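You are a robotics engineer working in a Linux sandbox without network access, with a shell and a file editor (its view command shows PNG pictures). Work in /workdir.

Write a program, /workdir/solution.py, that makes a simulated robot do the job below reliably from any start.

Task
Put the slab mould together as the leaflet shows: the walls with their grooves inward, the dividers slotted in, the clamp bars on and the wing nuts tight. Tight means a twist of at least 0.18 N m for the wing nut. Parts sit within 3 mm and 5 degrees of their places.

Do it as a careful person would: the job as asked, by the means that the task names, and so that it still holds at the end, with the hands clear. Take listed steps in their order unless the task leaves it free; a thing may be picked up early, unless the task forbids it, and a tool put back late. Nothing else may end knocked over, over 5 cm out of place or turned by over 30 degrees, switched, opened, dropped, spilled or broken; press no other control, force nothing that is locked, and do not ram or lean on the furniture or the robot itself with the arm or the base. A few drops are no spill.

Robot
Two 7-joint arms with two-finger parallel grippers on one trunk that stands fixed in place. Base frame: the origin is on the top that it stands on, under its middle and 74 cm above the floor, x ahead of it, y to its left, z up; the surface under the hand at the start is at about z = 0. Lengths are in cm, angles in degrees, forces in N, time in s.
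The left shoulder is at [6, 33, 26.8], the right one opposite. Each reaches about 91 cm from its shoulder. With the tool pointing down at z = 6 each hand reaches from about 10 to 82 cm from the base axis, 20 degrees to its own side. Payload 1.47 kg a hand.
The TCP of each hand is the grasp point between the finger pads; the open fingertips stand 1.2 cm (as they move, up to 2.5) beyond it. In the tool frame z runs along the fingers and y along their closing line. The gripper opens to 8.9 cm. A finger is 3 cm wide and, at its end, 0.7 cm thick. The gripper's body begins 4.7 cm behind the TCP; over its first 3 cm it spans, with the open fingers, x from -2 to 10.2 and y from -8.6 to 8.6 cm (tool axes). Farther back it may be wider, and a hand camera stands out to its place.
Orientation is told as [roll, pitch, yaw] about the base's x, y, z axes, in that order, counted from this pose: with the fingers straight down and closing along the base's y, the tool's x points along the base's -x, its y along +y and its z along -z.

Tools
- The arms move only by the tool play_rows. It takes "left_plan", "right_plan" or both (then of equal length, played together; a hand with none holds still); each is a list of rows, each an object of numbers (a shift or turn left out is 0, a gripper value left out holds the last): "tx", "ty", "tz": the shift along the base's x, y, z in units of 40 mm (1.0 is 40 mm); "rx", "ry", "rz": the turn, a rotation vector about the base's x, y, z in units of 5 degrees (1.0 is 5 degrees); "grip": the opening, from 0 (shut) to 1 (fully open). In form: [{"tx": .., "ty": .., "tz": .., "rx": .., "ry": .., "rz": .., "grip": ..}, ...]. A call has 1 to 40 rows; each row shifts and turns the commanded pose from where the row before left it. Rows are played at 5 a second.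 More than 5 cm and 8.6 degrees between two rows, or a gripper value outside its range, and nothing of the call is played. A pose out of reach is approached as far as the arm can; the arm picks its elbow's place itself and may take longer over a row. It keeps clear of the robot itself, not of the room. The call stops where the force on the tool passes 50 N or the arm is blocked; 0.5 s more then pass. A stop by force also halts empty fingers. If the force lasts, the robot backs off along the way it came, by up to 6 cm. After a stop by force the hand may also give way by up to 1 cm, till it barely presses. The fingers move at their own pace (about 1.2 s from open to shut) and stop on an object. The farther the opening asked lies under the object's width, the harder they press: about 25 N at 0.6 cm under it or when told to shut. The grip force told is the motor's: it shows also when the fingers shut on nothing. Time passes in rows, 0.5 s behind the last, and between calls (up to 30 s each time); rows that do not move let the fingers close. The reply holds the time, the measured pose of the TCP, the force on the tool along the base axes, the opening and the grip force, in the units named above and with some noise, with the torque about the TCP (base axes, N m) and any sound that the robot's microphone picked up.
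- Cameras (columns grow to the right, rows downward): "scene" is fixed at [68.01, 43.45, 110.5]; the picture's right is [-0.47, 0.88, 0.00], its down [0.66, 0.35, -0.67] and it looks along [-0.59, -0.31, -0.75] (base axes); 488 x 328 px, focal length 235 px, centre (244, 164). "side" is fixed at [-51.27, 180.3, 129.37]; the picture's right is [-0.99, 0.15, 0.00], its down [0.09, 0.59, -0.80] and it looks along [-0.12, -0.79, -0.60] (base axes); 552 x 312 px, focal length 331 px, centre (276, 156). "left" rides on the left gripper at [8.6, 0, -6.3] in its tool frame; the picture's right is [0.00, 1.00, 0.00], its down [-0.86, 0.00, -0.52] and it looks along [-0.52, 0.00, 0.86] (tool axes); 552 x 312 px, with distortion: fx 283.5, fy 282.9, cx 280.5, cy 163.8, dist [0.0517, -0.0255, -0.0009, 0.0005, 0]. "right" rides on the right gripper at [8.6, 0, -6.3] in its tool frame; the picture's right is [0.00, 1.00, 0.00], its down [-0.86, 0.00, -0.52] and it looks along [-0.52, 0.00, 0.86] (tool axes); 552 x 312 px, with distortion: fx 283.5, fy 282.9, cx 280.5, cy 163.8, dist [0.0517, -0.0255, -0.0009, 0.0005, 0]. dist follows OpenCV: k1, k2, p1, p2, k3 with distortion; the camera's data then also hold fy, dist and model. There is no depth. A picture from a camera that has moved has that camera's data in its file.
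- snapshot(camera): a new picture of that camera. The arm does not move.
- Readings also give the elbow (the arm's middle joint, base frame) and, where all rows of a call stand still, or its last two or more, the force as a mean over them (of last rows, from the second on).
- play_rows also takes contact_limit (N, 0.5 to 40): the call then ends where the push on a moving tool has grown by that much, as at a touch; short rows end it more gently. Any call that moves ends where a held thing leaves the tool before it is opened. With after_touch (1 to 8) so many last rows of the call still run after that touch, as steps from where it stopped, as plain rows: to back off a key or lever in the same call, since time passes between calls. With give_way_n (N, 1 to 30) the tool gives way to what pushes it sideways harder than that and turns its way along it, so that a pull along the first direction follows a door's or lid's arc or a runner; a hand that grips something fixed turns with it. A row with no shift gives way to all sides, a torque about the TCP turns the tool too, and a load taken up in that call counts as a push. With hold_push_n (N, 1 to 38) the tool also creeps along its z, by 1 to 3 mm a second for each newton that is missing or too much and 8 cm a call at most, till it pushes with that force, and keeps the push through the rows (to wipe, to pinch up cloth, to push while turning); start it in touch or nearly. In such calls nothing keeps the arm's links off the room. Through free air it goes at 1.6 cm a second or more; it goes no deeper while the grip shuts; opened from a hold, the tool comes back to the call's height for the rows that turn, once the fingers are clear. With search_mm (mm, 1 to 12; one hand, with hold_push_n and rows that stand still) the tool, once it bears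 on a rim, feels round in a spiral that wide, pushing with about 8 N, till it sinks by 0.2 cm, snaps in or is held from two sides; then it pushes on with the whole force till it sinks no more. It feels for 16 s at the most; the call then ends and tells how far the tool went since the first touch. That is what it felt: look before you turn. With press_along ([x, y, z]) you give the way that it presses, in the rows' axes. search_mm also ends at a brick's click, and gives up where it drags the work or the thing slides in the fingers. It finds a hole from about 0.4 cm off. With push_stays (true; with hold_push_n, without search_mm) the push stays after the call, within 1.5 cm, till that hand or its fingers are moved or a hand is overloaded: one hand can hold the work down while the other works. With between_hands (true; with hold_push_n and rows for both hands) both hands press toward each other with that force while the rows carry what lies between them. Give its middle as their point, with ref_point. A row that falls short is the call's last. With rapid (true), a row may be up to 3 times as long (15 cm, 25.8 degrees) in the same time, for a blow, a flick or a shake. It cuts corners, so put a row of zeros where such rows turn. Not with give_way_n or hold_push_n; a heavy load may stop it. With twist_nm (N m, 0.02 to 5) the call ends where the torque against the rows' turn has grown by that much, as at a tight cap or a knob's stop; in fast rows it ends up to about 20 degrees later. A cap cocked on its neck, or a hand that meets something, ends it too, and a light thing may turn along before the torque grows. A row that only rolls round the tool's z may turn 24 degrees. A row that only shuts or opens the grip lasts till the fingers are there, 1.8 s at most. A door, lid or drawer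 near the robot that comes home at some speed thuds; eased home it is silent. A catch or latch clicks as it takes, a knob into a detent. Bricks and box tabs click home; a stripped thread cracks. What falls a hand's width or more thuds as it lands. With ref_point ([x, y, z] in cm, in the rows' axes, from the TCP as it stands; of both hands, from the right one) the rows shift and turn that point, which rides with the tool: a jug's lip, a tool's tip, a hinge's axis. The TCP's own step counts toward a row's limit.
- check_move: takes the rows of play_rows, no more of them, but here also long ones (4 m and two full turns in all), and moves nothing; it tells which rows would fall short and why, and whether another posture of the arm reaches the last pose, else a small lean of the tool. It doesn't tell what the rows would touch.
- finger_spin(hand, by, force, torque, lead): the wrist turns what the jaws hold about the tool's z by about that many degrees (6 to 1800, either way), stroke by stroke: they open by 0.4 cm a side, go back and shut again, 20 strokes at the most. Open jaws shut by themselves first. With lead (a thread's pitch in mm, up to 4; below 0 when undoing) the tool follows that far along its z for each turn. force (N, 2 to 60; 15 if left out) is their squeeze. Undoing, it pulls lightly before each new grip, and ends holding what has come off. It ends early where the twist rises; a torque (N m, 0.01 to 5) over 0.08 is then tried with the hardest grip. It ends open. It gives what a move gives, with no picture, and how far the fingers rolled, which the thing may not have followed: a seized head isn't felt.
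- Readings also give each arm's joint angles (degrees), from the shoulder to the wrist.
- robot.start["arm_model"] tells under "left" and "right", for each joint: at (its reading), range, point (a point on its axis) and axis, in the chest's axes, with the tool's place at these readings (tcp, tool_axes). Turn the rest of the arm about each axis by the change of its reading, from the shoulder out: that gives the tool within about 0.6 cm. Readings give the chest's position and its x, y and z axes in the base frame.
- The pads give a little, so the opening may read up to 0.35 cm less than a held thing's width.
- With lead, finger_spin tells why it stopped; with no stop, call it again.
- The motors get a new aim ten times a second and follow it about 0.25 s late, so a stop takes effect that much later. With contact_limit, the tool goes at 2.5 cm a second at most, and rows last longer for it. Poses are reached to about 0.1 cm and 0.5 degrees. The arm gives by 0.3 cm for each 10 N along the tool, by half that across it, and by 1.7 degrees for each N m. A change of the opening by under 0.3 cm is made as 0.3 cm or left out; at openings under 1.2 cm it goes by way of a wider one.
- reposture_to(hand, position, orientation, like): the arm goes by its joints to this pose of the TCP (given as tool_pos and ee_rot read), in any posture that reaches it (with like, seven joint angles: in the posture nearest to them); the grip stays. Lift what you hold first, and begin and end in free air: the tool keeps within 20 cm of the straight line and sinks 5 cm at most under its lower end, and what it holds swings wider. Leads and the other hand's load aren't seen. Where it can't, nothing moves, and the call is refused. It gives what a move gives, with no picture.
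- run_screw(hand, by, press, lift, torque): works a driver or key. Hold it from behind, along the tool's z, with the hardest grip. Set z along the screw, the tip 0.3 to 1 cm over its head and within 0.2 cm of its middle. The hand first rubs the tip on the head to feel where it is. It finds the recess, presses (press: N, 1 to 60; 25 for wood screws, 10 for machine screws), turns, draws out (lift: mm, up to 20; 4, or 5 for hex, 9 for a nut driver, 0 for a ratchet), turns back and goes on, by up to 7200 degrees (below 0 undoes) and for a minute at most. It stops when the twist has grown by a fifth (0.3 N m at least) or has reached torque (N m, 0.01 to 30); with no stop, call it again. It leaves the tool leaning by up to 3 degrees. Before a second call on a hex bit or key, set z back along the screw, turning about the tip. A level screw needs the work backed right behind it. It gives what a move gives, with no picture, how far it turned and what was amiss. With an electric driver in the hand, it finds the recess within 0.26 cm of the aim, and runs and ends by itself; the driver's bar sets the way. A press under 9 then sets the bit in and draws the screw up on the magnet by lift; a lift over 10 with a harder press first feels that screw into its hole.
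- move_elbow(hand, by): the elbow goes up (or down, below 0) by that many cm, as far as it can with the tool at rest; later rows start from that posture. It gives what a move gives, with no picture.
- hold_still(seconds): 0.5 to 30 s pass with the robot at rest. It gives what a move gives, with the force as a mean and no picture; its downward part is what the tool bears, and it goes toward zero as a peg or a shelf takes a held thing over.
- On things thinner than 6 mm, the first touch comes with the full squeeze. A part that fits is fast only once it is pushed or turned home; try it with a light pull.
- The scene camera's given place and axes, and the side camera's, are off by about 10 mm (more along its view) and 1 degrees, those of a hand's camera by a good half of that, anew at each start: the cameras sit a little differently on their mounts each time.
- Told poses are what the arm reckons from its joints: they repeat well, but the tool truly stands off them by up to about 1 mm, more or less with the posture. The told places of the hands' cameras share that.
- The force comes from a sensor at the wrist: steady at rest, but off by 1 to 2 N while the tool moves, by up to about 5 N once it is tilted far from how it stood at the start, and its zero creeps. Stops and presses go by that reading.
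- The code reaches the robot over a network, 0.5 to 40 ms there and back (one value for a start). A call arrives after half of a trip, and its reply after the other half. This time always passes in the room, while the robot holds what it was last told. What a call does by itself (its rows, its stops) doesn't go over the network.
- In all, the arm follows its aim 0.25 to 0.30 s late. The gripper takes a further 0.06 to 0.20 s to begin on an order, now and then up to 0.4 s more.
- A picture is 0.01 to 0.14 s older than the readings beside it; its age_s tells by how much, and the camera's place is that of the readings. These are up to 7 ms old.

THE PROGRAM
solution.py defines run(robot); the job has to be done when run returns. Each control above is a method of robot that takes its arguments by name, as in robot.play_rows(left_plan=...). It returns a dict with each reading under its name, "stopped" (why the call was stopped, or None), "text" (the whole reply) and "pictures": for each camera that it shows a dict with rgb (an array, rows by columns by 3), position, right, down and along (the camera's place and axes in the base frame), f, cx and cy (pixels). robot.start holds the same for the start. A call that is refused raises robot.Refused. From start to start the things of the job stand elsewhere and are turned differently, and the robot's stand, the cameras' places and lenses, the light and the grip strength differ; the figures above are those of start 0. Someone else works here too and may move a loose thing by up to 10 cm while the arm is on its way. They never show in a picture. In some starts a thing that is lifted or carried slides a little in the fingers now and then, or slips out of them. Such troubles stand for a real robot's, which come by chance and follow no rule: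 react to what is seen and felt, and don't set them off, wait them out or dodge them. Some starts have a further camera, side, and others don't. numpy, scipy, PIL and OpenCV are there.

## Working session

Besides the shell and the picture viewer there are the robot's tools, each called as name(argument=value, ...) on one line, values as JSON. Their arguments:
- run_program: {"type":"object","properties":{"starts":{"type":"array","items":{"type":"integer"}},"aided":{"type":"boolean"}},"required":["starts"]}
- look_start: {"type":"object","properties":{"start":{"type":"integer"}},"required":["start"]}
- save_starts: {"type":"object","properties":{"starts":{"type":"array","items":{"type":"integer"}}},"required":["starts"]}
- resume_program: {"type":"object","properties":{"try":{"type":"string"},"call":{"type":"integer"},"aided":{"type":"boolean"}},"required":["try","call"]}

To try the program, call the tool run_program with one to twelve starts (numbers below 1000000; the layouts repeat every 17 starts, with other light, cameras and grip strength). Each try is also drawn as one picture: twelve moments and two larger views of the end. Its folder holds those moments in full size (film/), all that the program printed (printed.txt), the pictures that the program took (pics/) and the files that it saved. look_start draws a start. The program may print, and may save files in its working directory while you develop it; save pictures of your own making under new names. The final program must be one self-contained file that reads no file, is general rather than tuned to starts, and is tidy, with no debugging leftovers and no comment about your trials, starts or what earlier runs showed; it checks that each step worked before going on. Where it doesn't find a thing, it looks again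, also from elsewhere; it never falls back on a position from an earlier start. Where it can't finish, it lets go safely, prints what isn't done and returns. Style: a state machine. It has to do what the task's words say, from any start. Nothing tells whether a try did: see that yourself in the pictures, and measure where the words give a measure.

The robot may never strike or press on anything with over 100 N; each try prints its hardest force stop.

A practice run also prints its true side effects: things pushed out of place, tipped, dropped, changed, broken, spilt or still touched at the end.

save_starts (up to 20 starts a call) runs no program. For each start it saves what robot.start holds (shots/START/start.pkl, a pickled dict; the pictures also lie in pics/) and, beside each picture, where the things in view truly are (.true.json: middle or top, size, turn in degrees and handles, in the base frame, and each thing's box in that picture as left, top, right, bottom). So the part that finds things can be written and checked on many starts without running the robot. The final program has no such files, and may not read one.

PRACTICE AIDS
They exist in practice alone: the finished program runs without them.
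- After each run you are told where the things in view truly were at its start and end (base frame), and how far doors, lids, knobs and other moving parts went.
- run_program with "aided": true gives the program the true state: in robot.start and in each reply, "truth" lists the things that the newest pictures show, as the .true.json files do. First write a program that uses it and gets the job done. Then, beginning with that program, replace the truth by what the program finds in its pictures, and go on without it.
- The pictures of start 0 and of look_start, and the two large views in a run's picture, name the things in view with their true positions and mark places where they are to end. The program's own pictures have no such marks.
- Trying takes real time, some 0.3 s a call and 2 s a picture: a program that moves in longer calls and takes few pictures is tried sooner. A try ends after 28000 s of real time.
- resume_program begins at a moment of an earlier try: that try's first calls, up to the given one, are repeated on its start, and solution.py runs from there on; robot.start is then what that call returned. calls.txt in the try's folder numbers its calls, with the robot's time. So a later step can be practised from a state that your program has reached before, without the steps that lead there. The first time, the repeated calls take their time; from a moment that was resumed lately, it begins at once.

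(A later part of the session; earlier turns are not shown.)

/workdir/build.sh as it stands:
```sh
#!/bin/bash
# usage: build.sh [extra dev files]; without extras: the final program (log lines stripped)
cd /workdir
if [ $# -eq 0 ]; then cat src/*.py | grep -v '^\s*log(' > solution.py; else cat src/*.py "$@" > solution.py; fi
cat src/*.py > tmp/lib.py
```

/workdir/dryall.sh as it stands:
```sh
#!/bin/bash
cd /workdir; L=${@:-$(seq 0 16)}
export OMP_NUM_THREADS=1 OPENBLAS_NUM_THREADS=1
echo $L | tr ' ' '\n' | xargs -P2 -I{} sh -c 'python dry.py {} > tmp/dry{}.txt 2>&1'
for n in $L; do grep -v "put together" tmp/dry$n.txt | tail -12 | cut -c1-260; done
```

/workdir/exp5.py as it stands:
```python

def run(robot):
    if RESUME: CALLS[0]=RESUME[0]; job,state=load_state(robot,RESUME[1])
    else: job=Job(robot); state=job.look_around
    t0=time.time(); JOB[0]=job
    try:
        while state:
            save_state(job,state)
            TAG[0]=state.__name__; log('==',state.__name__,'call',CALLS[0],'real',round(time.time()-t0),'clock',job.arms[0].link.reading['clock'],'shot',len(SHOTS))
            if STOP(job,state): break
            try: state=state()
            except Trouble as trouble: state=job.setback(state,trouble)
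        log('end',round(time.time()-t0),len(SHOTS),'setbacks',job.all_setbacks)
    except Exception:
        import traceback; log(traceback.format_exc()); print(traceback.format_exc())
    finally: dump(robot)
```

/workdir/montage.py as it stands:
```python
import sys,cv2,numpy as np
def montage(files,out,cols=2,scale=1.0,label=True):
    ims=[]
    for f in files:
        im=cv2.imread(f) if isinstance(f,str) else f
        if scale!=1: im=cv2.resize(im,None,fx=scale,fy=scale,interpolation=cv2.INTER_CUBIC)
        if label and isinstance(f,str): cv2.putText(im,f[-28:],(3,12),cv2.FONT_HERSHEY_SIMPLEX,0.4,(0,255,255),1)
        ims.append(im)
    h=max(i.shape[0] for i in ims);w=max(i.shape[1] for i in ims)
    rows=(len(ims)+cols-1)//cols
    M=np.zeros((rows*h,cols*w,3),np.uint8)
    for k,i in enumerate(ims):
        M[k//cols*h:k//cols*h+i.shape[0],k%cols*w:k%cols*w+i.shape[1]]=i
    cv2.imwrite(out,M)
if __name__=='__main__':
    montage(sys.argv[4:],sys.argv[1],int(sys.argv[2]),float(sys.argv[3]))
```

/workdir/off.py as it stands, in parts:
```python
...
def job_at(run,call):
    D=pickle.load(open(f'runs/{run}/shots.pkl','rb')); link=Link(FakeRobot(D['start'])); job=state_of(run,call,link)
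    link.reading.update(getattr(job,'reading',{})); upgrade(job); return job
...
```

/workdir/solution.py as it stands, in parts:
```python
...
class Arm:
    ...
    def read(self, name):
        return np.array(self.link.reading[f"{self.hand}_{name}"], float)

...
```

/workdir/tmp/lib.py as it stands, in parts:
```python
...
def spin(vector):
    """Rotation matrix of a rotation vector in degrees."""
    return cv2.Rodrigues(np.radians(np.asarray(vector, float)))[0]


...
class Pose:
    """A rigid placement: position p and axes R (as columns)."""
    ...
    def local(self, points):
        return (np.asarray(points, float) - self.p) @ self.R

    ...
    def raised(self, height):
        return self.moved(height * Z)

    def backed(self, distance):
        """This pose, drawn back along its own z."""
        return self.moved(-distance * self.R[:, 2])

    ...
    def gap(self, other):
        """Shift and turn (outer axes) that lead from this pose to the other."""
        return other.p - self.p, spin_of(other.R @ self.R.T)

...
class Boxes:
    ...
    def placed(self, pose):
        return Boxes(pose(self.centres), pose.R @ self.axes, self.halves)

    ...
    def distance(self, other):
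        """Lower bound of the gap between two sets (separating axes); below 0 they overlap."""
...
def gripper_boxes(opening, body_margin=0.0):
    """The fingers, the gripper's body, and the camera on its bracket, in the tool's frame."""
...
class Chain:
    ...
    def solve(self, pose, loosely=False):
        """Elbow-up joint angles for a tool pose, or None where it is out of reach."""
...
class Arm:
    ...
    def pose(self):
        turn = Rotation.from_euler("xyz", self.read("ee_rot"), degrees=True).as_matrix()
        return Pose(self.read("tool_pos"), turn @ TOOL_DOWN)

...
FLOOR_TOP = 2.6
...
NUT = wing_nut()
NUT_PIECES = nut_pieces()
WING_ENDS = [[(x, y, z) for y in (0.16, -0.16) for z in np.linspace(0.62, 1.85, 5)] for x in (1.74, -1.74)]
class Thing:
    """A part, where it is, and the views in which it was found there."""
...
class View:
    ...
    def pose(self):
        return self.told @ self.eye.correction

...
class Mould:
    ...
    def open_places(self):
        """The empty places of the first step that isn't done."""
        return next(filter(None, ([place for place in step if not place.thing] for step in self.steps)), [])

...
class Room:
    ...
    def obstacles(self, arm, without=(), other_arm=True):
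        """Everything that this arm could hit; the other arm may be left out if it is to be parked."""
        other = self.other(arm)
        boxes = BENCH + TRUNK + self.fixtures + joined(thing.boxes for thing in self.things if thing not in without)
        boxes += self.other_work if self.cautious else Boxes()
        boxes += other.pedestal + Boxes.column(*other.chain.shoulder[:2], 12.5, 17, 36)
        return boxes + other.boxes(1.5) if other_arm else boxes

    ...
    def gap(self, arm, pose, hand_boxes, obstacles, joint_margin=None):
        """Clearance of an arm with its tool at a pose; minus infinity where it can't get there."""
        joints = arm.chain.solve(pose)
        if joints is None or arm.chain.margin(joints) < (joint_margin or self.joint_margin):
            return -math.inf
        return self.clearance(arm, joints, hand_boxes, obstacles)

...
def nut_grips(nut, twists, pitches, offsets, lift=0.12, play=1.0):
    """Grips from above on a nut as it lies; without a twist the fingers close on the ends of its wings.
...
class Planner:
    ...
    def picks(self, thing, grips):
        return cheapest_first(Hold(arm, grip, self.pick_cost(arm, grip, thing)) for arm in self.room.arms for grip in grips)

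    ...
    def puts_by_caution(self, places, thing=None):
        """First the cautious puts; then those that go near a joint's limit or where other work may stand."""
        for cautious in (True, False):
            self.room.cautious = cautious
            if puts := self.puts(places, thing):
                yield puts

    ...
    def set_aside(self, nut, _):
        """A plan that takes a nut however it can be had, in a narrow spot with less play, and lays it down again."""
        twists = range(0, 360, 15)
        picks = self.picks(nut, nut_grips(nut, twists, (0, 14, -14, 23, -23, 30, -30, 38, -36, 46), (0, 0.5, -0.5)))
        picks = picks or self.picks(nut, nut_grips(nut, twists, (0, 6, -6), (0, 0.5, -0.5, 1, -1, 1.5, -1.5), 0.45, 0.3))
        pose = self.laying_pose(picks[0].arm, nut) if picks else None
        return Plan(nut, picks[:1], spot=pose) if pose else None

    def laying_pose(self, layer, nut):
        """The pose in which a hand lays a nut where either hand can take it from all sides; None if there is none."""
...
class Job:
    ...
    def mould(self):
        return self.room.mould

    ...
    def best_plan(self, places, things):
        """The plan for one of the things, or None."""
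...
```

```bash
cd /workdir && cat > t59.py <<'E'
from off import *
import off,re
off.log=lambda *a:None
run=sys.argv[1]
calls=[int(l.split()[3]) for l in open(f'runs/{run}/out.txt') if l.startswith('== choose')]
for c in calls:
    job=job_at(run,c)
    if job.mould.open_places() and job.mould.open_places()[0].kind is NUT: break
b=job.mould.base.pose; print(b.p,b.yaw)
t=Thing(NUT,Pose(b((-.2,-4.6,FLOOR_TOP+.62)),spin((b.yaw-90)*Z)@spin(115*X)).backed(1.05))
job.room.loose=[t]
for g in nut_grips(t,(0,180),(0,),(0,),.45,.3):
    for a in job.arms:
        P=t.pose@g.pose; hand=gripper_boxes(g.opening,.7); ob=job.room.obstacles(a,[t],other_arm=False); j=a.chain.solve(P)
        print(a.hand,b.local(P.p),j,job.room.gap(a,P,hand,ob),job.room.gap(a,P.raised(2.5),hand,ob),job.room.gap(a,P.backed(7),hand,ob),[(o.kind.name[:5],round(hand.placed(P).distance(o.boxes),2)) for o in job.mould.things])
print(len(nut_grips(t,(0,180),(0,),(0,),.45,.3)),t.pose(NUT_PIECES.reshape(-1,3))[:,2].min()-b.p[2],t.pose(WING_ENDS)[...,2]-b.p[2])
E
OMP_NUM_THREADS=1 timeout 500 python t59.py 032_start60
```

```text
[ 34.103 -12.581  -0.071] 1.673707447800238
left [ 0.117 -4.6    5.551] [  60.543   32.589    0.     101.95     0.001   45.466 -117.81 ] 0.40330358620034445 0.4173139092642427 3.099764476035295 [('base', 0.5), ('long ', 4.99), ('long ', 0.4), ('short', 4.85), ('short', 3.66), ('two-s', 0.4), ('one-s', 0.82), ('one-s', 1.04), ('clamp', 4.13), ('clamp', 2.46)]
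right [ 0.117 -4.6    5.551] [  29.119   -6.937    0.     158.352    0.003   28.575 -152.537] 0.3978890655323668 0.41458667358225054 3.09875738961187 [('base', 0.5), ('long ', 4.99), ('long ', 0.4), ('short', 4.85), ('short', 3.66), ('two-s', 0.4), ('one-s', 0.82), ('one-s', 1.04), ('clamp', 4.13), ('clamp', 2.46)]
left [ 0.117 -4.6    5.551] [ 60.551  32.576   0.    101.971   0.001  45.457  62.199] 0.40328920180833805 0.4173006096531854 3.0997633988286326 [('base', 0.5), ('long ', 4.99), ('long ', 0.4), ('short', 3.66), ('short', 4.85), ('two-s', 0.4), ('one-s', 0.82), ('one-s', 1.04), ('clamp', 2.46), ('clamp', 4.27)]
right [ 0.117 -4.6    5.551] [ 29.14   -6.946   0.    158.362   0.003  28.574  27.484] 0.3978807337017969 0.41458639380324713 3.09878978306939 [('base', 0.5), ('long ', 4.99), ('long ', 0.4), ('short', 3.66), ('short', 4.85), ('two-s', 0.4), ('one-s', 0.82), ('one-s', 1.04), ('clamp', 2.46), ('clamp', 4.27)]
2 2.631241579246402 [[3.547 3.417 3.287 3.157 3.027 3.257 3.127 2.997 2.867 2.737]
 [3.547 3.417 3.287 3.157 3.027 3.257 3.127 2.997 2.867 2.737]]
```

```bash
cd /workdir && cat >> t59.py <<'E'
print(job.room.free_spots,[job.planner.laying_pose(a,t) for a in job.arms], [len(p) for p in job.planner.puts_by_caution(job.mould.open_places())])
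E
OMP_NUM_THREADS=1 timeout 500 python t59.py 032_start60 | tail -1; grep -n "class Holder" -A32 src/f_find.py; grep "plan wing" runs/032_start60/out.txt | cut -c1-250
```

```text
[array([24.383,  7.333,  0.765]), array([24.378, 12.333,  0.765]), array([24.373, 17.333,  0.765]), array([35.883,  7.343,  0.765]), array([35.878, 12.343,  0.765]), array([35.873, 17.343,  0.765]), array([ 20.585, -34.011,   0.719]), array([ 20.594, -39.386,   0.719]), array([ 20.603, -44.761,   0.719]), array([ 32.085, -33.992,   0.719]), array([ 32.094, -39.367,   0.719]), array([ 32.103, -44.742,   0.719])] [<off.Pose object at 0x7f7b39cf0950>, <off.Pose object at 0x7f7b25b3ef30>] [28, 52]
177:class Holder:
178-    """The holder of a row of parts: a plate with pegs, which begins by the rim's width before the first part."""
179-
180-    def __init__(self, parts, bench, width, rim):
181-        first = min(parts, key=lambda part: abs(bench.local(part.pose.p)[0]))
182-        frame = flat(*first.pose.p, heading(first.pose.R[:, 0] * np.sign(first.pose.R[:, 0] @ bench.R[:, 1])))
183-        away = -np.sign(frame.local(bench.p)[1])
184-        near, far = -rim * away, (width - rim) * away
185-        self.boxes = Boxes.spanning((-17, 11, near, far, -HOLDER_TOP, -0.1)).placed(frame)
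186-        for part in parts:
187-            half = part.kind.width / 2 + 0.65
188-            self.boxes += Boxes.spanning(*[(x - 0.75, x + 0.75, -half, half, 0, 1.1) for x in (-5.5, 5.5)]).placed(part.pose)
189-        self.free_spots = list(frame([(x, y, 0) for x in (-11.5, 0) for y in np.linspace(near, far, 5)[1:-1]]))
190-        self.beyond = Boxes.spanning((-22, 16, far + 3.5 * away, far + 60 * away, -HOLDER_TOP, 5.4)).placed(frame)
  plan wing nut [22.877 24.588  0.54 ] [('left', array([0.096, 2.3  , 0.768]), array([-0.037, -0.978,  0.206]), np.float64(4.4), None, 0), ('right', array([0.   , 0.   , 3.787]), array([ 0.,  0., -1.]), np.float64(0.0), array([ 9. , 11. ,  8.2]), 0)]
  plan wing nut [14.977 -0.272  0.574] [('left', array([ 0.088,  1.509, -0.906]), array([-0.034, -0.973,  0.23 ]), np.float64(2.4), None, 0), ('right', array([0.   , 0.   , 3.787]), array([ 0.,  0., -1.]), np.float64(0.4), array([  9. , -11. ,   8.2]
  plan wing nut [16.503 -6.749  0.565] [('left', array([ 0.034,  1.579, -0.12 ]), array([-0.015, -0.887,  0.461]), np.float64(1.4), None, 0), ('right', array([0.   , 0.   , 3.787]), array([ 0.,  0., -1.]), np.float64(0.5), array([-9. , 11. ,  8.2]), 
  plan wing nut [ 7.431 17.824  0.799] [('left', array([0.366, 2.233, 0.376]), array([-0.491, -0.853,  0.174]), np.float64(3.4), None, 0)] [] [35.878 12.343  3.335]
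  plan wing nut [34.87  12.99   1.358] [('left', array([ 0.318,  1.909, -0.022]), array([-0.131, -0.857,  0.499]), np.float64(1.4), None, 0), ('right', array([0.   , 0.   , 3.787]), array([ 0.,  0., -1.]), np.float64(0.9), array([ -9. , -11. ,   8.2]
```

```bash
cd /workdir && OMP_NUM_THREADS=1 timeout 500 python t59.py 032_start52 | cut -c1-330
```

```text
[ 60.213 -35.368  -0.058] 137.5417548376919
left [ 0.117 -4.6    5.551] None -inf -inf -inf [('base', 0.5), ('long ', 5.0), ('long ', 0.4), ('short', 4.85), ('short', 3.66), ('two-s', 0.4), ('one-s', 0.81), ('one-s', 1.08), ('clamp', 4.11), ('clamp', 2.46)]
right [ 0.117 -4.6    5.551] [  1.108  31.867   0.    103.118   0.01   45.014  43.562] 0.4027731392765692 0.4031842283705459 3.0997162101182374 [('base', 0.5), ('long ', 5.0), ('long ', 0.4), ('short', 4.85), ('short', 3.66), ('two-s', 0.4), ('one-s', 0.81), ('one-s', 1.08), ('clamp', 4.11), ('clamp', 2.46)]
left [ 0.117 -4.6    5.551] None -inf -inf -inf [('base', 0.5), ('long ', 5.0), ('long ', 0.4), ('short', 3.66), ('short', 4.88), ('two-s', 0.4), ('one-s', 0.81), ('one-s', 1.08), ('clamp', 2.46), ('clamp', 4.4)]
right [ 0.117 -4.6    5.551] [   1.107   31.888    0.     103.083    0.01    45.028 -136.439] 0.4027722501247242 0.40319804862081454 3.099717375704615 [('base', 0.5), ('long ', 5.0), ('long ', 0.4), ('short', 3.66), ('short', 4.88), ('two-s', 0.4), ('one-s', 0.81), ('one-s', 1.08), ('clamp', 2.46), ('clamp', 4.4)]
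2 2.631241579246402 [[3.547 3.417 3.287 3.157 3.027 3.257 3.127 2.997 2.867 2.737]
 [3.547 3.417 3.287 3.157 3.027 3.257 3.127 2.997 2.867 2.737]]
[array([ 40.273, -26.943,   0.752]), array([ 36.752, -23.393,   0.752]), array([ 33.232, -19.842,   0.752]), array([ 48.439, -18.847,   0.752]), array([ 44.919, -15.296,   0.752]), array([ 41.398, -11.745,   0.752]), array([ 64.377, -62.77 ,   0.768]), array([ 68.198, -66.55 ,   0.768]), array([ 72.02 , -70.329,   0.768]), array
```

```bash
cd /workdir && OMP_NUM_THREADS=1 timeout 500 python t59.py 032_start52 | tail -1 | cut -c420-; grep "plan wing" runs/032_start52/out.txt | cut -c1-250; grep "^== choose" runs/032_start52/out.txt | head -12
```

```text
3,   0.768])] [<off.Pose object at 0x7f1d99c4bef0>, <off.Pose object at 0x7f1d99c47230>] [16, 24]
  plan wing nut [31.252 -9.322  0.445] [('left', array([ 0.149,  1.71 , -0.103]), array([-0.063, -0.903,  0.424]), np.float64(0.1), None, 0), ('right', array([0.   , 0.   , 3.787]), array([ 0.,  0., -1.]), np.float64(0.3), array([-9. , 11. ,  8.2]), 
  plan wing nut [42.434  2.72   0.345] [('left', array([-0.091,  1.741, -0.235]), array([ 0.036, -0.88 ,  0.473]), np.float64(0.3), None, 0), ('right', array([0.   , 0.   , 3.787]), array([ 0.,  0., -1.]), np.float64(0.3), array([  9. , -11. ,   8.2]
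  plan wing nut [ 26.947 -38.543   0.472] [('left', array([-0.087,  2.337,  0.636]), array([ 0.032, -0.967,  0.254]), np.float64(3.8), None, 0), ('right', array([0.   , 0.   , 3.787]), array([ 0.,  0., -1.]), np.float64(0.3), array([ 9. , 11. ,  8.2]
  plan wing nut [ 27.193 -38.438   0.558] [('left', array([-0.004,  2.292,  0.646]), array([ 0.001, -0.966,  0.259]), np.float64(3.7), None, 0), ('right', array([0.   , 0.   , 3.787]), array([ 0.,  0., -1.]), np.float64(0.3), array([ 9. , 11. ,  8.2]
  plan wing nut [ 27.827 -38.984   0.716] [('left', array([-0.307,  1.927,  0.111]), array([ 0.127, -0.983,  0.13 ]), np.float64(5.3), None, 0), ('right', array([0.   , 0.   , 3.787]), array([ 0.,  0., -1.]), np.float64(0.3), array([ 9. , 11. ,  8.2]
  plan wing nut [ 28.252 -39.503   0.638] [('right', array([0.235, 1.995, 0.175]), array([ 0.107, -0.927,  0.359]), np.float64(1.7), None, 0)] [] [ 44.919 -15.296   3.322]
  plan wing nut [ 44.468 -15.599   1.416] [('left', array([-0.303,  1.601,  0.103]), array([ 0.148, -0.927,  0.346]), np.float64(0.5), None, 0), ('right', array([0.   , 0.   , 3.787]), array([ 0.,  0., -1.]), np.float64(0.3), array([ 9. , 11. ,  8.2]
  plan wing nut [ 42.683 -50.15    0.528] [('right', array([0.36 , 2.233, 0.622]), array([ 0.069, -0.984,  0.162]), np.float64(1.1), None, 0)] [] [ 44.919 -15.296   3.322]
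  plan wing nut [ 44.46  -15.192   1.394] [('left', array([-0.3  ,  1.674,  0.147]), array([ 0.144, -0.94 ,  0.31 ]), np.float64(0.5), None, 0), ('right', array([0.   , 0.   , 3.787]), array([ 0.,  0., -1.]), np.float64(1.0), array([ -9. , -11. ,   8
== choose call 101 real 444 clock 206.8 shot 29
== choose call 164 real 627 clock 329.3 shot 34
== choose call 230 real 763 clock 429.1 shot 39
== choose call 288 real 888 clock 520.1 shot 44
== choose call 354 real 1027 clock 621.0 shot 49
== choose call 423 real 1211 clock 728.4 shot 54
== choose call 499 real 1385 clock 845.1 shot 59
== choose call 550 real 1497 clock 924.2 shot 64
== choose call 647 real 1757 clock 1100.6 shot 74
== choose call 666 real 1842 clock 1160.7 shot 79
== choose call 782 real 2129 clock 1377.8 shot 89
== choose call 885 real 2452 clock 1579.7 shot 95
```

```bash
cd /workdir && cat >> t59.py <<'E'
pl=job.planner
for c in (True,False):
    job.room.cautious=c
    G=nut_grips(t,range(0,360,15),(0,6,-6),(0,0.5,-0.5,1,-1,1.5,-1.5),.45,.3); P=pl.picks(t,G); print(c,len(G),len(P),P and (P[0].arm.hand,P[0].cost), pl.laying_pose(job.arms[1],t), pl.set_aside(t,None))
job.stray=t; print(job.best_plan(job.mould.open_places(),[t]))
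E
OMP_NUM_THREADS=1 timeout 500 python t59.py 032_start52 | tail -3; cat tmp/a.txt
```

```text
True 426 26 ('right', np.float64(0.27815940779116605)) <off.Pose object at 0x7f8d2b651df0> <off.Plan object at 0x7f8d41c10aa0>
False 426 26 ('right', np.float64(0.27815940779116605)) <off.Pose object at 0x7f8d2d8d0470> <off.Plan object at 0x7f8d41c0f3f0>
<off.Plan object at 0x7f8d41c0f3f0>
-0.7 -5.9 8 None 32
0.3 -6.1 87 None 32
-5.6 5.1 -72 None 31
5.8 6.0 32 None 30
5.2 6.2 -80 None 29
-5.4 -2.0 -24 None 33
-6.3 2.1 -1 None 54
5.9 2.1 -26 None 53
-6.2 -4.7 -35 None 62
-0.2 -4.6 -90 None 58
```

```bash
cd /workdir && cat > stop.py <<'E'

_T0=time.time()
def STOP(job,state): return time.time()-_T0>7500 or job.all_setbacks>30
E
./build.sh devlog.py stop.py exp5.py && python -c "import ast;ast.parse(open('solution.py').read())" && timeout 200 ./dryall.sh 1 12
```

```text
   SLOW choose 21
   ASKEW clamp bar [('right', np.float64(6.446138926899446), array([-3.5  ,  0.447,  2.936]), array([ 0.   , -0.208, -0.978]), array([ 0.   ,  0.978, -0.208])), ('left', 0.0, array([ 3.5  , -1.625,  0.6  ]), array([ 0.,  1., -0.]), array([-0., -0., -1.])), ('r
   SLOW choose 31
   in push_part ('clamp bar', array([ 80.248, -66.179,   1.359])) Setback: the clamp bar had to be pushed free.
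   PUSHED [-4.981  4.918  0.   ] right [ 0.408 -0.403 -0.819] [-0.703 -0.712  0.   ] [ 81.879 -67.79    3.824]
   ASKEW clamp bar [('right', np.float64(5.654831781509351), array([-3.5  ,  0.447,  2.936]), array([ 0.   , -0.208, -0.978]), array([ 0.   ,  0.978, -0.208])), ('left', 0.0, array([ 3.5  , -1.625,  0.6  ]), array([ 0.,  1., -0.]), array([-0., -0., -1.])), ('r
022_start1 lon:r0 lon:r0 sho:r0 sho:r0 two:r0 one:r0 one:r3 cla:rlr6 cla:r7 cla:rlr6 win:lr0 win:lr1 win:lr4 win:r*1 win:lr2 rows 4167 cpu 126
       lon0/2 lon0/2 sho0/3 sho0/3 two0/7 one0/5 one0/5 cla0/2 cla0/2
023_start12 lon:r0 lon:r1 sho:r0 sho:r1 two:l0 one:r1 one:r1 cla:r0 cla:r4 win:lr3 win:lr4 win:lr4 win:l*2 win:lr4 rows 4770 cpu 73
       lon0/2 lon0/2 sho0/3 sho0/3 two1/7 one0/5 one0/5 cla0/2 cla1/2
```

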